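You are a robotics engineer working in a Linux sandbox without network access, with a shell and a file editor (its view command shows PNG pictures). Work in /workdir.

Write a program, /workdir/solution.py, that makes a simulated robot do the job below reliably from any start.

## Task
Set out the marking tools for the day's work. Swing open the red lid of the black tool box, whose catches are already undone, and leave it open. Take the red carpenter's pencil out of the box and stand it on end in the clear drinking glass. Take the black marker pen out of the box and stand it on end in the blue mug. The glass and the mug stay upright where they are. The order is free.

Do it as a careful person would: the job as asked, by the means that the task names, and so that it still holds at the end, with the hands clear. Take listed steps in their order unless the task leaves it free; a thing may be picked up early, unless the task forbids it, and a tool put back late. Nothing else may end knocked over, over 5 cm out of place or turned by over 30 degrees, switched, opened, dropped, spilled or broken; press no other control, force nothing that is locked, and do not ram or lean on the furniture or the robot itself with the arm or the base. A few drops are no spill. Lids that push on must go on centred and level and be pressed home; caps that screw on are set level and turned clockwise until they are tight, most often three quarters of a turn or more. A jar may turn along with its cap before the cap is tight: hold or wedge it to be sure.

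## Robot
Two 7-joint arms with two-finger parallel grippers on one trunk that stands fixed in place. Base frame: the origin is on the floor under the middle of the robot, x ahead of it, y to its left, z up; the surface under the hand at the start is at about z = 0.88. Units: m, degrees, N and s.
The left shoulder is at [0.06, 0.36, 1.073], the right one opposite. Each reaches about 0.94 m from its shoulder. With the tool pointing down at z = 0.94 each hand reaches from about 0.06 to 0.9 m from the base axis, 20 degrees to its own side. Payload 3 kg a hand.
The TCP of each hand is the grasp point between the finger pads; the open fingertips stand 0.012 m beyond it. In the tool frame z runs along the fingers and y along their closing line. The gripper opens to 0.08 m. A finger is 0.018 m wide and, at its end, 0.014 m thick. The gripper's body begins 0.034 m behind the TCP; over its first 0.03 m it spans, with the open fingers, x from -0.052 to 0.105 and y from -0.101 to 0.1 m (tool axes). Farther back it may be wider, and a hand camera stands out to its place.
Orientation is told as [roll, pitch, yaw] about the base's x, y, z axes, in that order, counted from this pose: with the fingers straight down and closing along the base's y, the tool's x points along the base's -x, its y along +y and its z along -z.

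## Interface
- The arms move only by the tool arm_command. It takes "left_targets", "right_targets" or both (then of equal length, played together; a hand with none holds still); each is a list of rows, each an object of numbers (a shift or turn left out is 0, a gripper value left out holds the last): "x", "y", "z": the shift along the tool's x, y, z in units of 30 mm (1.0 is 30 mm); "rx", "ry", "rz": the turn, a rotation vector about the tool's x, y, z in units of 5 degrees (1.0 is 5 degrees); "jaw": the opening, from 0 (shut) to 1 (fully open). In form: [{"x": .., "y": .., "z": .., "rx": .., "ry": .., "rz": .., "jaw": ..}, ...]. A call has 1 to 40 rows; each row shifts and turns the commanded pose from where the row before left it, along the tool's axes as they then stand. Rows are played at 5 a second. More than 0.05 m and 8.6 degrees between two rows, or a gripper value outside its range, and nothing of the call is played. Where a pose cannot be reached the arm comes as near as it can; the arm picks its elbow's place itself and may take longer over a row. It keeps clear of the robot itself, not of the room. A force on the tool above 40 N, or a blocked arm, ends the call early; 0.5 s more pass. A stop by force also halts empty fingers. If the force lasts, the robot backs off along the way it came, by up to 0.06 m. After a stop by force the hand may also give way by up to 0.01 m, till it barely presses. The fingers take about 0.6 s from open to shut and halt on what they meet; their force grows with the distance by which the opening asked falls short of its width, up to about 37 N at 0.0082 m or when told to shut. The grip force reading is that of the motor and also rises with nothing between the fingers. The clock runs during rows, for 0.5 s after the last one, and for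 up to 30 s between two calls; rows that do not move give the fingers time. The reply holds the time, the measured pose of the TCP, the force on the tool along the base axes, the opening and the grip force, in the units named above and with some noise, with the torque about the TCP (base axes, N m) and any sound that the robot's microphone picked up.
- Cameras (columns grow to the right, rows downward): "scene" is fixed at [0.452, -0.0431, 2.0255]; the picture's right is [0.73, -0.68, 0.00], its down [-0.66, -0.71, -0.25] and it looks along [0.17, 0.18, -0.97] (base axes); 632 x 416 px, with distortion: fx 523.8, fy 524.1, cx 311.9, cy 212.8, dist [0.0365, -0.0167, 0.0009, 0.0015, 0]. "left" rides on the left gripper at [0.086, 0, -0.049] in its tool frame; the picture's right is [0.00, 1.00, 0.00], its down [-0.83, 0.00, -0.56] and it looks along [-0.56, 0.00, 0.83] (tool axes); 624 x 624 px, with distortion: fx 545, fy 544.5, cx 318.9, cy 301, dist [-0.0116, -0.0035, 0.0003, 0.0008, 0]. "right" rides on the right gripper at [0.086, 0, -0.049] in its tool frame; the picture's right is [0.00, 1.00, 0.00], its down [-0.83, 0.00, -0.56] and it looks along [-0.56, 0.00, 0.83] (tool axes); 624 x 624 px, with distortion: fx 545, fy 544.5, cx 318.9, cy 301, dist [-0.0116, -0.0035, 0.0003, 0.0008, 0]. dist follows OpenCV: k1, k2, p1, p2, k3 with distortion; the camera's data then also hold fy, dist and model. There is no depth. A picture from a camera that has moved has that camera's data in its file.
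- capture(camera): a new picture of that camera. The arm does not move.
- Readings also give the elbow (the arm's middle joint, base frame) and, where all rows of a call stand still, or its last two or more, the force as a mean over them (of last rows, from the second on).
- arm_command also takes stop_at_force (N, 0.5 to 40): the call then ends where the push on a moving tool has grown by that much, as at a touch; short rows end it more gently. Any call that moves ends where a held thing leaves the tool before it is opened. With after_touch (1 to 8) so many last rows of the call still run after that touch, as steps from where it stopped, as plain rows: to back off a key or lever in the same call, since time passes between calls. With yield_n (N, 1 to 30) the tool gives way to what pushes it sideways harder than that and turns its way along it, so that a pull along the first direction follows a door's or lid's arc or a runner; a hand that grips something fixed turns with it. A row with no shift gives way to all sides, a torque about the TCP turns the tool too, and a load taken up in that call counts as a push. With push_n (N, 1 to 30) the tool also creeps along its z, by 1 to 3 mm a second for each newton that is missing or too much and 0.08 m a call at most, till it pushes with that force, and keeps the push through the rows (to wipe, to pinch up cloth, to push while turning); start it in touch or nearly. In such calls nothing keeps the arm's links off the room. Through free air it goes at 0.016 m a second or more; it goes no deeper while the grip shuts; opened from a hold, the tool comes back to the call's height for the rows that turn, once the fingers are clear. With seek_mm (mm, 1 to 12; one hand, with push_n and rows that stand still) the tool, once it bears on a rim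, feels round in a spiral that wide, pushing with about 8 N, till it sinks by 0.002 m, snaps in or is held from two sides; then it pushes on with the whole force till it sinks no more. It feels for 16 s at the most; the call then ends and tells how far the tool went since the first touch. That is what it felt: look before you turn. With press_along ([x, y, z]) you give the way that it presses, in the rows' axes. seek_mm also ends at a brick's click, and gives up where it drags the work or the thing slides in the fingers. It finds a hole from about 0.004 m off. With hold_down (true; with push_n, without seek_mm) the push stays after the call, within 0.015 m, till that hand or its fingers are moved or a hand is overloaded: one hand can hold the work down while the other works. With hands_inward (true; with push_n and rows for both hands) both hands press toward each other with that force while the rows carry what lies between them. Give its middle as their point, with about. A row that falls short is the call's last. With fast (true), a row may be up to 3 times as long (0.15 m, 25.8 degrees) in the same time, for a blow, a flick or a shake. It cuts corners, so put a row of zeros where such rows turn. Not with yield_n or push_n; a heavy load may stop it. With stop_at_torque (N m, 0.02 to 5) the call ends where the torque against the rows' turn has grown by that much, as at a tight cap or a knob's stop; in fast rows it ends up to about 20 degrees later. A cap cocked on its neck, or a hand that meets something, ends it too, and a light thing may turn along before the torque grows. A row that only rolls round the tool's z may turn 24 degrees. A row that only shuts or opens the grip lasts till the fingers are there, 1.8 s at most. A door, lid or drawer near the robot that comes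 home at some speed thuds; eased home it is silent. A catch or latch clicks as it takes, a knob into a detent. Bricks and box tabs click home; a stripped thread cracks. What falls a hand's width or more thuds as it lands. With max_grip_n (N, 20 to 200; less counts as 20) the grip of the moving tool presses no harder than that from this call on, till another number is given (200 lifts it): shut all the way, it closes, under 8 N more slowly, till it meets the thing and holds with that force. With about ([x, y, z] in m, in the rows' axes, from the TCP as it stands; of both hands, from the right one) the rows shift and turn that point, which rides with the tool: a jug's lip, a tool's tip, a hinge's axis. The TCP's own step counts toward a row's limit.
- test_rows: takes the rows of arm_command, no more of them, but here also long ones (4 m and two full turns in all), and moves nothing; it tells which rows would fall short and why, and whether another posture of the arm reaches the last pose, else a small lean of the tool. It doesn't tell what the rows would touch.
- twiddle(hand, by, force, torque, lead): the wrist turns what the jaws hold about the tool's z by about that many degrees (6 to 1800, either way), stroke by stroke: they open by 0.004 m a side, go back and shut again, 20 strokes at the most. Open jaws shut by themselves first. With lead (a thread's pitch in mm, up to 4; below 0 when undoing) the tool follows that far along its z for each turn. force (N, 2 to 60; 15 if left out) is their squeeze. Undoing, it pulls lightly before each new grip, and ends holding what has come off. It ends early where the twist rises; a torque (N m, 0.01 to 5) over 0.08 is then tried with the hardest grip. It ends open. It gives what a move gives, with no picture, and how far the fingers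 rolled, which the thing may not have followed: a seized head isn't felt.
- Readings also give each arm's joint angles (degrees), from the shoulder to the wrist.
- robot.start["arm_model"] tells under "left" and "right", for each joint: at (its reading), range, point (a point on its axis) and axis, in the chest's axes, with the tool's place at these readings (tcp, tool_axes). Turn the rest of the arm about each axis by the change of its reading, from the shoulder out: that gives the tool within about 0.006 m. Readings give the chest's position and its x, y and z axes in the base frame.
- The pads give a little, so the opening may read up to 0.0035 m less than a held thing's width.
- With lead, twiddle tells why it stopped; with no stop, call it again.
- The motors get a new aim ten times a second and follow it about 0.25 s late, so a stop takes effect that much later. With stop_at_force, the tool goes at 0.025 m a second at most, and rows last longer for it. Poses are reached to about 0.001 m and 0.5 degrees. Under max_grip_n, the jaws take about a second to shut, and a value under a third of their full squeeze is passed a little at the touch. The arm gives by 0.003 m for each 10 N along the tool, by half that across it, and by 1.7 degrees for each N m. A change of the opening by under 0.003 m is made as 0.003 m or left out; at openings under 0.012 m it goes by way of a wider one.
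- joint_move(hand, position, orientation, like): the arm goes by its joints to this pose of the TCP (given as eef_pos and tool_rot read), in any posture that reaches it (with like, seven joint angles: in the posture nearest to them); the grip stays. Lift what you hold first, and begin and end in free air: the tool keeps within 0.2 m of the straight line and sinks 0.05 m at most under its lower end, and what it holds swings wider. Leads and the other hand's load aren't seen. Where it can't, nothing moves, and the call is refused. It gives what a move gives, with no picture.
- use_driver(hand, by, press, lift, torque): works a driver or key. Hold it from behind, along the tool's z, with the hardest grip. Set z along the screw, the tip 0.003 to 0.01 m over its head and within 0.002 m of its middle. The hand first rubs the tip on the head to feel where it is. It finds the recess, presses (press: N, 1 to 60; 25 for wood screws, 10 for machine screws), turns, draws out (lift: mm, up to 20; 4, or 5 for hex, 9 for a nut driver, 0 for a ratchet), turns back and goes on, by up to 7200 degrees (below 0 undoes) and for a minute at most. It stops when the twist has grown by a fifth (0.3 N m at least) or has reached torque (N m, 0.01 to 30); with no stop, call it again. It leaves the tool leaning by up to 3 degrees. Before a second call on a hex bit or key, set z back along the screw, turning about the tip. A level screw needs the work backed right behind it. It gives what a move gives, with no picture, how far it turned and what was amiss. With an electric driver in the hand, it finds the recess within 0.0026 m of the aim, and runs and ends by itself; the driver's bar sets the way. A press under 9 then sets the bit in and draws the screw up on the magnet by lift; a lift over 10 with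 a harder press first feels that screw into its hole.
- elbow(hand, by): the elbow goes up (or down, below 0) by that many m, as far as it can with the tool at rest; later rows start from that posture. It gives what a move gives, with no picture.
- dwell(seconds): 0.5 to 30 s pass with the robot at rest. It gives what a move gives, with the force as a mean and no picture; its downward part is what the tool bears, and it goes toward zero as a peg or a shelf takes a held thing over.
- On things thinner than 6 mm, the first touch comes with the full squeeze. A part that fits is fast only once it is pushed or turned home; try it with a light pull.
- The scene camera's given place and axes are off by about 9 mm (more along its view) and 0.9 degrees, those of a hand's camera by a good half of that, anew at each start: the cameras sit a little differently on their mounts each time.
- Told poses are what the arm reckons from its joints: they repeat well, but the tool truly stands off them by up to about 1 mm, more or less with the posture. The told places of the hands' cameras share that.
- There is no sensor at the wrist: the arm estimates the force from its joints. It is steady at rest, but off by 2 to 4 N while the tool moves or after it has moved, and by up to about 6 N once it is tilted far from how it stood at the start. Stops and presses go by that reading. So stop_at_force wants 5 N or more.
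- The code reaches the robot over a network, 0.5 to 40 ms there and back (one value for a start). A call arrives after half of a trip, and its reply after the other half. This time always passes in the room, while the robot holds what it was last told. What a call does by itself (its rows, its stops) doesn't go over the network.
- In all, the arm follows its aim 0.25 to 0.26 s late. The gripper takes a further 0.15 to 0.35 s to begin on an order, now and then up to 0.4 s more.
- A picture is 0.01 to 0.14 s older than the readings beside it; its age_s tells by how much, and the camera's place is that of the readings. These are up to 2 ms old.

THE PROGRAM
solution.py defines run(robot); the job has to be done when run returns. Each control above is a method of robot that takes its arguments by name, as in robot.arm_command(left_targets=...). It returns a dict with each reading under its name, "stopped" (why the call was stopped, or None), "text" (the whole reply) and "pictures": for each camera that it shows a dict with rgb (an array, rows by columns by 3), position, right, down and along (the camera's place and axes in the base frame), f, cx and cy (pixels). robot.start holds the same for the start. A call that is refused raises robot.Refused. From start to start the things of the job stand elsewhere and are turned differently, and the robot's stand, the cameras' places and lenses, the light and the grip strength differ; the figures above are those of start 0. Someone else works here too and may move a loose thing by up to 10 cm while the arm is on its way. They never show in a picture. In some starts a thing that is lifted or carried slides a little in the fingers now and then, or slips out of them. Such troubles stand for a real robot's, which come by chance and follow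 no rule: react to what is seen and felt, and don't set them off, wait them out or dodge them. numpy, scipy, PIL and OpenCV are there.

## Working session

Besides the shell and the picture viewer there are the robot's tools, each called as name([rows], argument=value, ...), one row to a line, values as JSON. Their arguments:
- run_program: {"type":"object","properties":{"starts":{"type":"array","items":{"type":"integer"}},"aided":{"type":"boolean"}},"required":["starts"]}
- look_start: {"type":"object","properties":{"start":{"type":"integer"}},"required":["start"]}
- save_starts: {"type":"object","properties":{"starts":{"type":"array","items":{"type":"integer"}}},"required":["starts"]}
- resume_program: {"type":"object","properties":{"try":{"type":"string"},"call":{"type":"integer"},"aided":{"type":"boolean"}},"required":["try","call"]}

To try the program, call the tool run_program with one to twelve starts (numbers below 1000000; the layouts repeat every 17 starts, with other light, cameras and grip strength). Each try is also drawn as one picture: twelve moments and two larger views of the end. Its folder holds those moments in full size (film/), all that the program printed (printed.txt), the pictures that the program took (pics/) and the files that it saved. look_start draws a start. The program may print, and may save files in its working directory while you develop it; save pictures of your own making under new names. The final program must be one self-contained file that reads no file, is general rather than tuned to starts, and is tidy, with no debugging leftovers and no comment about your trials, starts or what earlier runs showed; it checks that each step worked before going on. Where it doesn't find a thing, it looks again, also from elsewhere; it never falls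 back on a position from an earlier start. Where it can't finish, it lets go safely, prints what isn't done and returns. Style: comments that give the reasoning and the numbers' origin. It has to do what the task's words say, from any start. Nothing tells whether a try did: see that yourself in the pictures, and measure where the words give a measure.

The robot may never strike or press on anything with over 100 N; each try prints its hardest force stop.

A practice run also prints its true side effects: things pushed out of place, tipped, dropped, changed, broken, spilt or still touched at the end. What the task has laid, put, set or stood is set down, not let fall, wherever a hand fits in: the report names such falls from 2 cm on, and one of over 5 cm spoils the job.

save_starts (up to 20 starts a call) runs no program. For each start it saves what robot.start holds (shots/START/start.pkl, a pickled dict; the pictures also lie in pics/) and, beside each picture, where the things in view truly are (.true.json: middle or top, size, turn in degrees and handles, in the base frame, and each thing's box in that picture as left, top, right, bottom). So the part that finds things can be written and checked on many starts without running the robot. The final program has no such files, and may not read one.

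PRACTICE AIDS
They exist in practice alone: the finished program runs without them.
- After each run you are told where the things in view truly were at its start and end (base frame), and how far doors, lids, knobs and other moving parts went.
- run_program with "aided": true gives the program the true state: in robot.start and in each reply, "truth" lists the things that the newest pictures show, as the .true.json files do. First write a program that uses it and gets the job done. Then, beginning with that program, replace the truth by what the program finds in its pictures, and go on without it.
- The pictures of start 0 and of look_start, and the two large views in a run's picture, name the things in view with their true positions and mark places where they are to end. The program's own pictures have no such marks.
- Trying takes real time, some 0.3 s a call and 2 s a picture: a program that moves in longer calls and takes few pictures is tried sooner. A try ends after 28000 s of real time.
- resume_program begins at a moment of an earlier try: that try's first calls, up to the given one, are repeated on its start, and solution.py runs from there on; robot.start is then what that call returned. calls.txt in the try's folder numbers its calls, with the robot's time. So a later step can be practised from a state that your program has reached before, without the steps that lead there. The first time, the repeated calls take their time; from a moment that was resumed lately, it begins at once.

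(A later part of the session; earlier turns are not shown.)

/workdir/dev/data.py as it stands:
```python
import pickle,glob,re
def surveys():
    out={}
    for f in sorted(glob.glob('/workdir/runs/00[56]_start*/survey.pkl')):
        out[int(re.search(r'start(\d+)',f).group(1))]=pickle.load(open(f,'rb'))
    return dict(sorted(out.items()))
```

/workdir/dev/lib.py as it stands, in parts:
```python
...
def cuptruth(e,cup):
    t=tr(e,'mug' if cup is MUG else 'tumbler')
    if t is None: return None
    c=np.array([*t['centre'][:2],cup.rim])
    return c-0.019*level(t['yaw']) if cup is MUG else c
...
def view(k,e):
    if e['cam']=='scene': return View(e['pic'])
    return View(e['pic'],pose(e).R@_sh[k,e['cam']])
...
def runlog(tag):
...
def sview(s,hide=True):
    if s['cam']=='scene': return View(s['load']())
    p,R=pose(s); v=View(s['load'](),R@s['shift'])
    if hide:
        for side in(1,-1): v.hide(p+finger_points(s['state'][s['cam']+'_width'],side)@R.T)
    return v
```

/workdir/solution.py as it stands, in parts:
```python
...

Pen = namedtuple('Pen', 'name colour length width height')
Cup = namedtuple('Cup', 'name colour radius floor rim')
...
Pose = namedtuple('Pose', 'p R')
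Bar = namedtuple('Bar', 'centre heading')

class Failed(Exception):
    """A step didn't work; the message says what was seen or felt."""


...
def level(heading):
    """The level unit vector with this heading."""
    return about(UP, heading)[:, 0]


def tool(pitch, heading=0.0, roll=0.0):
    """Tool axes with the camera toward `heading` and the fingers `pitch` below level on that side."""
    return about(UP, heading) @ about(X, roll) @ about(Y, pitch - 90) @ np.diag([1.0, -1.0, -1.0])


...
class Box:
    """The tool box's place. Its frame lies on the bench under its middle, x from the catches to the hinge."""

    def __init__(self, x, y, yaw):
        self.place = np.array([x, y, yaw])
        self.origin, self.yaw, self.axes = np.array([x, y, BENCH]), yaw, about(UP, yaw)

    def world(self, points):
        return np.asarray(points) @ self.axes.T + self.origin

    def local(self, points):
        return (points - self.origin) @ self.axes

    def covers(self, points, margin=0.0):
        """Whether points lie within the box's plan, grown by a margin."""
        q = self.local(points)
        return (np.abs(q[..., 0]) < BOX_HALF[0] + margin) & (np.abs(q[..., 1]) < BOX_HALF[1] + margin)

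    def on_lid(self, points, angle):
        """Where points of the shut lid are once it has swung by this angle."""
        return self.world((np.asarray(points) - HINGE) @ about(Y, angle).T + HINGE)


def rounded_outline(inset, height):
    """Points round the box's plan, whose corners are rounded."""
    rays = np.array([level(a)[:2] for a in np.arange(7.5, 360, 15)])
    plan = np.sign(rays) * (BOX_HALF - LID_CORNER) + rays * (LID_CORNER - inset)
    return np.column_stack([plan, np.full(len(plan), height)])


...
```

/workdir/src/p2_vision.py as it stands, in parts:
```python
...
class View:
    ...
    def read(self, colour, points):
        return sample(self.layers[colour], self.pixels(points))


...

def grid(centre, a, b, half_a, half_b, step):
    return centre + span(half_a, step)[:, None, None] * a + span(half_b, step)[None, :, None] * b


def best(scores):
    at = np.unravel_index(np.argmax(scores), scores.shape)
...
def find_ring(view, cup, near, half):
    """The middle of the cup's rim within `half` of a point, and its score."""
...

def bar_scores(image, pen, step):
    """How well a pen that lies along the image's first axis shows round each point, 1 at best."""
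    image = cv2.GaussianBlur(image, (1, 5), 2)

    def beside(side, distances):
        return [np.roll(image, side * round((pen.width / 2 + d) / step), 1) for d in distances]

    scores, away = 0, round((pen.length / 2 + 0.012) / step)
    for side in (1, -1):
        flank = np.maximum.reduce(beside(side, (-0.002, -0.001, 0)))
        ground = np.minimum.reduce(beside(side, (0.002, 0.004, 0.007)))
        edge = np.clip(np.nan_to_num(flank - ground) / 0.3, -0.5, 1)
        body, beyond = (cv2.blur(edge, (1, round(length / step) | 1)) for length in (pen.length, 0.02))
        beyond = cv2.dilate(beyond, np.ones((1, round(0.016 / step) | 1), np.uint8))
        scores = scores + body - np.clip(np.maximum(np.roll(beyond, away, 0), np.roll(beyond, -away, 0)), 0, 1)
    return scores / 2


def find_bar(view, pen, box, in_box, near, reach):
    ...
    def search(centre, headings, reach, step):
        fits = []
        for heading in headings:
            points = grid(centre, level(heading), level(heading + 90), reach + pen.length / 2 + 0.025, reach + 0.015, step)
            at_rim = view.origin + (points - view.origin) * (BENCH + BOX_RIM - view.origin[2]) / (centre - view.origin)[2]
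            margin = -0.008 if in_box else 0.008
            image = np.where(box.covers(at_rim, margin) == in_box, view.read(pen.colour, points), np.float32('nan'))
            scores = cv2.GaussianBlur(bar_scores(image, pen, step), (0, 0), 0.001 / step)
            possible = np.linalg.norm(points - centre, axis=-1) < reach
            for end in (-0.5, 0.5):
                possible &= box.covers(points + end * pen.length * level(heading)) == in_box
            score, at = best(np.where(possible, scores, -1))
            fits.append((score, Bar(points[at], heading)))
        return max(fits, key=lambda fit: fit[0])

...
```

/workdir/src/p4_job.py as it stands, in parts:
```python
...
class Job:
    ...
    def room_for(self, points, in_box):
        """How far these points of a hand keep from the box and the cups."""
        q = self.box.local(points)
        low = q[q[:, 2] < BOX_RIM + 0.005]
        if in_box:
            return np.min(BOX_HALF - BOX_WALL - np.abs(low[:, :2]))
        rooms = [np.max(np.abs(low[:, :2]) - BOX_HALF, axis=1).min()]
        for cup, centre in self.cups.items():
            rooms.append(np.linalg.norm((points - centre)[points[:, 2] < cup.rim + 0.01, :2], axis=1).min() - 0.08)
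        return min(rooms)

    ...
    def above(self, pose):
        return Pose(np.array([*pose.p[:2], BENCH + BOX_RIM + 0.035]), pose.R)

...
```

View /workdir/view/m.png

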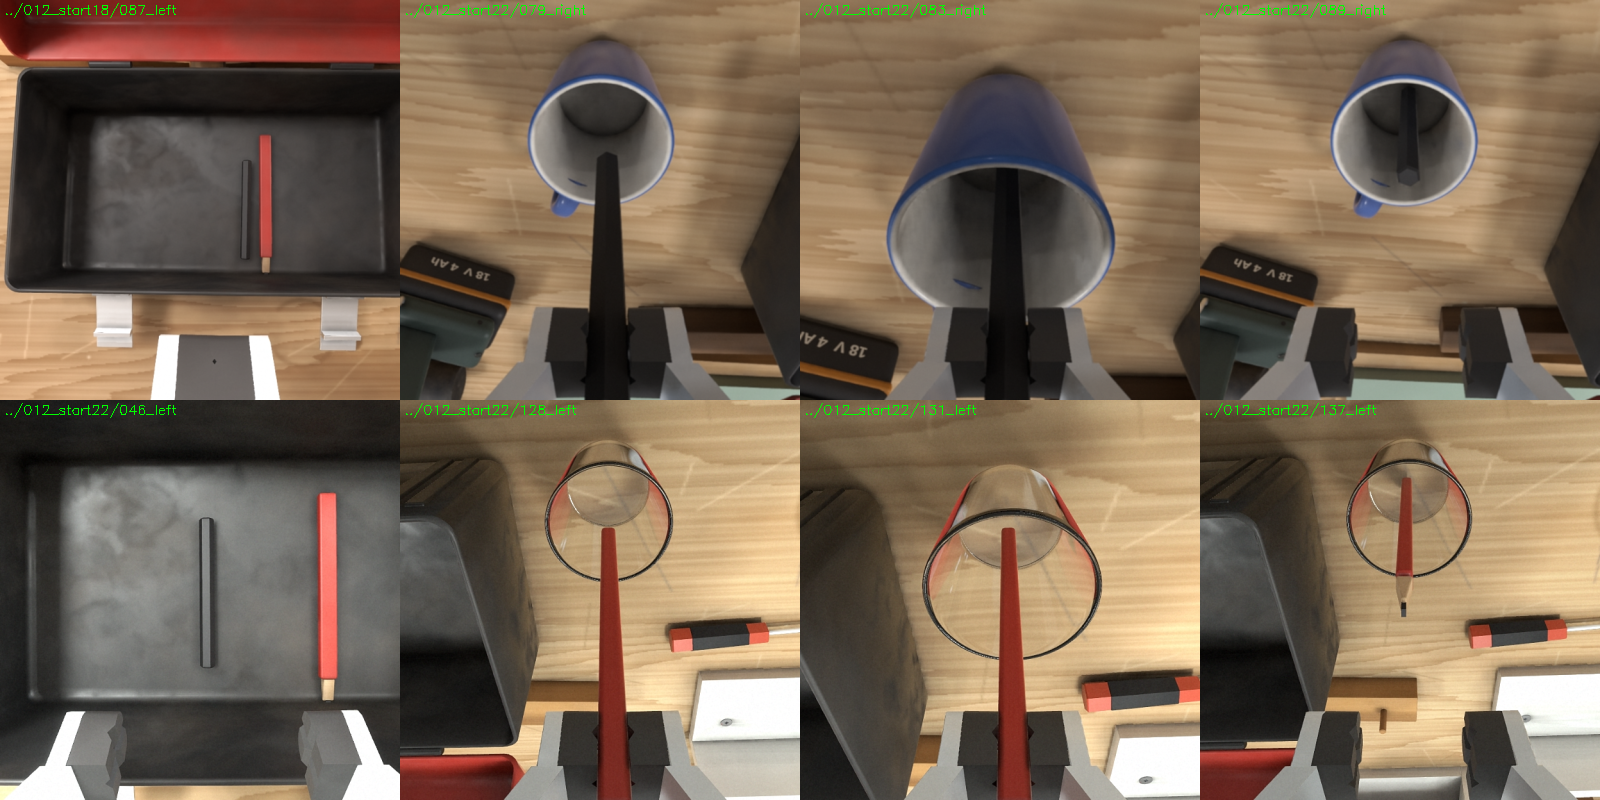

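```bash
cd /workdir; cp -r src dev/src_v1; cat > src/p1_model.py <<'E'
"""Opens the tool box, stands the marker in the mug and the pencil in the glass.

The gripper's body fits into the box only upright, so there it can only take a pen across its length. The cups
are so deep that a pen reaches their floor only when held by its very end. So one hand lifts the pen out and
offers it, and the hand on the cup's side takes it by the end and sets it down.

Units are m, degrees and N. Places are in the base frame unless a comment says otherwise.
"""
import itertools
from collections import namedtuple

import cv2
import numpy as np
from scipy.optimize import minimize
from scipy.spatial.transform import Rotation

Pose = namedtuple('Pose', 'p R')
Pen = namedtuple('Pen', 'name colour length width height')
Cup = namedtuple('Cup', 'name colour radius floor rim reach')
Bar = namedtuple('Bar', 'centre heading')                   # where a pen lies
Block = namedtuple('Block', 'top heading half rounding')    # an obstacle that stands on the bench
Grasp = namedtuple('Grasp', 'pose heading opening tail')    # tail: the pen's length behind the fingers

X, Y, UP = np.eye(3)

# The things' sizes are measured on the things themselves; where they stand is always found in the pictures.
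BENCH = 0.88
MARKER = Pen('marker', 'dark', 0.12, 0.012, 0.012)
PENCIL = Pen('pencil', 'red', 0.15, 0.014, 0.008)
MUG = Cup('mug', 'blue', 0.038, BENCH + 0.008, BENCH + 0.095, 0.078)    # its reach takes in the handle
GLASS = Cup('glass', 'dark', 0.0385, BENCH + 0.013, BENCH + 0.092, 0.04)

# The box, in its own frame (see Box). The keepers are the two tabs on the lid's front that the catches hook over.
BOX_HALF = np.array([0.104, 0.2])
BOX_WALL, BOX_FLOOR, BOX_RIM, BOX_CORNER = 0.005, 0.004, 0.123, 0.014
HINGE = np.array([0.106, 0.0, 0.124])
LID_HEIGHT, LID_FILLET, LID_OPEN = 0.046, 0.008, 105.0
KEEPER, KEEPER_WIDTH = np.array([-0.115, 0.112, 0.129]), 0.032

# From the robot's description, but for the dark pads' outline, which is measured on the fingers.
SHOULDER = np.array([0.06, 0.36])
JAW_SPAN, FINGER_HALF, FINGER_THICK, FINGERTIP, PALM = 0.08, 0.009, 0.014, 0.012, 0.034
PAD_EDGE, PAD_TIP = 0.0083, 0.0095

# The force reading is off by up to 4 N in motion: a touch lies just above that, a collision well above.
TOUCH, GUARD = 6, 12

# A pen held by its end reaches this far behind the TCP: past the whole pad, and well short of the palm.
OVERLAP = 0.016
# For that, the offered end has to stand clear of the giver's body, which reaches 0.052 to that side.
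TAIL = 0.055
# What is carried passes the box's rim with a few centimetres to spare.
CLEAR = BENCH + BOX_RIM + 0.035
# One round does one thing about a pen (roll it free, lay it right, stand it); a bad place takes up to five.
ROUNDS = 10


class Failed(Exception):
    """A step didn't work; the message says what was seen or felt."""


# ---------------------------------------------------------------- geometry

def about(axis, degrees):
    return Rotation.from_rotvec(np.multiply(axis, degrees), degrees=True).as_matrix()


def level(heading):
    """The level unit vector with this heading."""
    return np.array([np.cos(np.radians(heading)), np.sin(np.radians(heading)), 0.0])


def tool(pitch, heading=0.0):
    """Tool axes with the camera toward `heading` and the fingers `pitch` below level on that side."""
    return about(UP, heading) @ about(Y, pitch - 90) @ np.diag([1.0, -1.0, -1.0])


def unit(vectors):
    return vectors / np.linalg.norm(vectors, axis=-1, keepdims=True)


def at_height(point, z):
    return np.array([point[0], point[1], z])


def span(half, step):
    n = round(half / step)
    return np.arange(-n, n + 1) * step


def grid(centre, a, b, half_a, half_b, step):
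    return centre + span(half_a, step)[:, None, None] * a + span(half_b, step)[None, :, None] * b


def cuboid(xs, ys, zs, step):
    """Points that fill a cuboid, at most a step apart."""
    return np.array(list(itertools.product(*[np.linspace(a, b, int((b - a) / step) + 2) for a, b in (xs, ys, zs)])))


def room(points, blocks):
    """How far a set of points (the last axis but one) keeps from the blocks, sideways and below their tops."""
    least = np.ones(points.shape[:-2])
    for block in blocks:
        q = (points - block.top) @ about(UP, block.heading)
        gaps = np.linalg.norm(np.maximum(np.abs(q[..., :2]) - block.half, 0), axis=-1) - block.rounding
        least = np.minimum(least, np.where(q[..., 2] < 0, gaps, 1).min(-1))
    return least


def pen_block(pen, bar):
    return Block(bar.centre + pen.height / 2 * UP, bar.heading, (pen.length / 2, pen.width / 2), 0)


def fingertip(opening, side):
    """Points of a finger's end, in tool axes; closer than a pen is wide, so that none can hide between them."""
    tip = cuboid((-FINGER_HALF, FINGER_HALF), (0, FINGER_THICK), (FINGERTIP, FINGERTIP), 0.005)
    return (tip + opening / 2 * Y) * [1, side, 1]


def finger(opening, side):
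    """Points of a whole finger, which is cranked outward by its own thickness toward the palm."""
    root = cuboid((-0.011, 0.011), (0, 2 * FINGER_THICK), (-PALM, -0.02), 0.03)
    return np.vstack([fingertip(opening, side), (root + opening / 2 * Y) * [1, side, 1]])


# The gripper's wide, flat body, and across it the narrow mount with the camera, in tool axes.
HAND_BODY = np.vstack([cuboid((-0.032, 0.032), (-0.101, 0.101), (-0.125, -PALM), 0.025),
                       cuboid((-0.052, 0.105), (-0.03, 0.03), (-0.08, -PALM), 0.025)])


class Box:
    """The tool box's place. Its frame lies on the bench under its middle, x from the catches to the hinge."""

    def __init__(self, x, y, yaw):
        self.place = np.array([x, y, yaw])
        self.origin, self.yaw, self.axes = np.array([x, y, BENCH]), yaw, about(UP, yaw)

    def world(self, points):
        return np.asarray(points) @ self.axes.T + self.origin

    def local(self, points):
        return (points - self.origin) @ self.axes

    def covers(self, points, margin=0.0):
        """Whether points lie within the box's plan, grown by a margin."""
        q = self.local(points)
        return (np.abs(q[..., 0]) < BOX_HALF[0] + margin) & (np.abs(q[..., 1]) < BOX_HALF[1] + margin)

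    def on_lid(self, points, angle):
        """Where points of the shut lid are once it has swung by this angle."""
        return self.world((np.asarray(points) - HINGE) @ about(Y, angle).T + HINGE)

    def walls(self):
        """The obstacles for a hand inside: four blocks, each as big as the box, round its hollow."""
        dx, dy = 2 * BOX_HALF - BOX_WALL
        return [Block(self.world([x, y, BOX_RIM + 0.005]), self.yaw, BOX_HALF, 0)
                for x, y in ((dx, 0), (-dx, 0), (0, dy), (0, -dy))]

    def outside(self):
        """The obstacles for a hand outside: the body, the open lid behind it and the undone catches in front."""
        parts = [([0, 0, BOX_RIM + 0.005], BOX_HALF), ([0.155, 0, 0.34], (0.055, BOX_HALF[1]))]
        parts += [([-0.131, side * KEEPER[1], 0.1], (0.027, 0.02)) for side in (1, -1)]
        return [Block(self.world(top), self.yaw, half, 0) for top, half in parts]


def box_outline(inset, height):
    """Points round the box's plan, whose corners are rounded."""
    rays = np.array([level(a)[:2] for a in np.arange(7.5, 360, 15)])
    plan = np.sign(rays) * (BOX_HALF - BOX_CORNER) + rays * (BOX_CORNER - inset)
    return np.column_stack([plan, np.full(len(plan), height)])


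BODY_SHAPE = np.vstack([box_outline(0, 0), box_outline(0, BOX_RIM)])
LID_SHAPE = np.vstack([box_outline(0, HINGE[2])] + [
    box_outline(LID_FILLET * (1 - np.cos(a)), HINGE[2] + LID_HEIGHT - LID_FILLET * (1 - np.sin(a)))
    for a in np.radians([0, 30, 60, 90])])


E
python3 - <<'E'
s=open('/workdir/src/p2_vision.py').read()
s=s.replace('''def grid(centre, a, b, half_a, half_b, step):
    return centre + span(half_a, step)[:, None, None] * a + span(half_b, step)[None, :, None] * b


''','')
s=s.replace('''def bar_scores(image, pen, step):''','''def bar_scores(image, pen, step, in_box):''')
s=s.replace('''        ground = np.minimum.reduce(beside(side, (0.002, 0.004, 0.007)))
''','''        if in_box:
            ground = np.minimum.reduce(beside(side, (0.002, 0.004, 0.007)))
        else:
            ground = np.fmax.reduce(beside(side, (0.004, 0.008, 0.012)))
''')
s=s.replace("bar_scores(image, pen, step), (0, 0)","bar_scores(image, pen, step, in_box), (0, 0)")
s=s.rstrip('\n')+'''


def standing_score(view, pen, cup, centre):
    """How well the pen shows in the cup, at best over every way that it can stand or lean there."""
    spots = grid(centre, X, Y, 0.032, 0.032, 0.004).reshape(-1, 3)
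    spots = spots[np.linalg.norm(spots - centre, axis=1) < cup.radius - 0.005]
    feet = spots[::2, None, None] - (cup.rim - cup.floor) * UP
    axes = unit(spots[None, :, None] - feet)
    points = (feet + axes * np.linspace(0.3, 1, 12)[:, None] * pen.length).reshape(-1, 12, 3)
    axes, rays = axes.reshape(-1, 1, 3), unit(points - view.origin)
    across = np.cross(axes, rays)
    aside = unit(across) * (pen.width / 2 + 0.005)
    on, left, right = (view.read(pen.colour, points + side * aside) for side in (0, 1, -1))
    ridge = np.clip(np.nan_to_num(on - np.maximum(left, right)) / 0.4, -1, 1)
    at_rim = points + rays * ((cup.rim - points[..., 2]) / rays[..., 2])[..., None]
    in_sight = (points[..., 2] > cup.rim) | (np.linalg.norm(at_rim - centre, axis=-1) < cup.radius)
    weights = in_sight * np.linalg.norm(across, axis=-1)
    return float(np.max((ridge * weights).sum(1) / np.maximum(weights.sum(1), 3)))


'''
open('/workdir/src/p2_vision.py','w').write(s)
E
sed -i 's/finger_points(/finger(/' dev/lib.py
cd dev; cat > t12.py <<'E'
from lib import *
for st in (17,22,24,25,26,27,28):
    L,S=runlog(f'012_start{st}')
    SS=[s for s in S if 'stand' in s['where']]
    out=[]
    for i,s in enumerate(SS):
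        cup,pen=(MUG,MARKER) if i<5 else (GLASS,PENCIL)
        c=cuptruth(dict(truth=list(s['known'].values())),cup); v=sview(s)
        cc,sc=find_ring(v,cup,c,0.14); t=time.time()
        out.append(f'[{np.linalg.norm(cc-c)*1e3:.0f} {sc:.2f} {standing_score(v,pen,cup,cc):.2f}]')
    print(st,*out,f'{time.time()-t:.1f}s')
    # empty cups from the lookouts
    out=[]
    for s in [s for s in S if 'locate_cup' in s['where']]:
        cup,pen=(GLASS,PENCIL) if s['cam']=='left' else (MUG,MARKER)
        c=cuptruth(dict(truth=list(s['known'].values())),cup); v=sview(s); cc,sc=find_ring(v,cup,c,0.05)
        out.append(f'{cup.name} empty {standing_score(v,pen,cup,cc):.2f}')
    print('   ',*out)
E
python3 t12.py
```

```text
17 [3 0.94 0.77] [4 0.91 1.00] [4 0.56 1.00] [4 0.98 0.93] [5 1.00 0.93] [6 0.92 0.93] [5 0.93 1.00] [4 0.92 1.00] [5 0.96 1.00] [5 0.88 0.97] 0.1s
    glass empty 0.95 mug empty 0.86
22 [3 0.86 0.82] [2 0.82 1.00] [2 0.49 1.00] [3 0.93 0.95] [5 0.98 0.74] [2 0.95 0.93] [1 0.91 1.00] [1 0.92 1.00] [1 0.90 1.00] [1 0.92 0.97] 0.2s
    glass empty 0.93 mug empty 0.88
24 [1 0.91 0.80] [2 0.83 1.00] [3 0.60 1.00] [2 0.93 0.92] [3 1.00 1.00] [1 0.86 0.93] [1 0.71 1.00] [1 0.55 1.00] [1 0.78 1.00] [2 0.88 1.00] 0.2s
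    glass empty 0.68 mug empty 0.72
25 [2 0.73 0.84] [2 0.68 0.94] [1 0.49 1.00] [3 0.74 0.92] [3 0.96 0.99] [6 0.87 0.86] [5 0.92 1.00] [4 0.94 1.00] [5 0.91 1.00] [1 0.72 1.00] 0.1s
    glass empty 0.27 mug empty 0.79
26 [2 0.92 0.89] [2 0.78 1.00] [3 0.51 1.00] [2 0.88 0.96] [4 1.00 1.00] [5 0.95 0.86] [5 0.92 1.00] [5 0.93 1.00] [5 0.92 1.00] [4 0.77 0.62] 0.1s
    glass empty 0.44 mug empty 0.83
27 [4 0.79 0.86] [3 0.64 1.00] [4 0.46 1.00] [3 0.65 0.96] [4 0.88 0.90] [4 0.90 0.93] [5 0.95 1.00] [4 0.94 1.00] [5 0.95 1.00] [3 0.90 0.71] 0.1s
    glass empty 0.07 mug empty 0.81
28 [3 0.87 0.80] [3 0.75 1.00] [3 0.53 1.00] [3 0.80 0.92] [1 0.95 0.99] [1 0.85 0.98] [1 0.82 1.00] [2 0.81 1.00] [1 0.89 1.00] [2 0.85 1.00] 0.1s
    glass empty 0.84 mug empty 0.77
```

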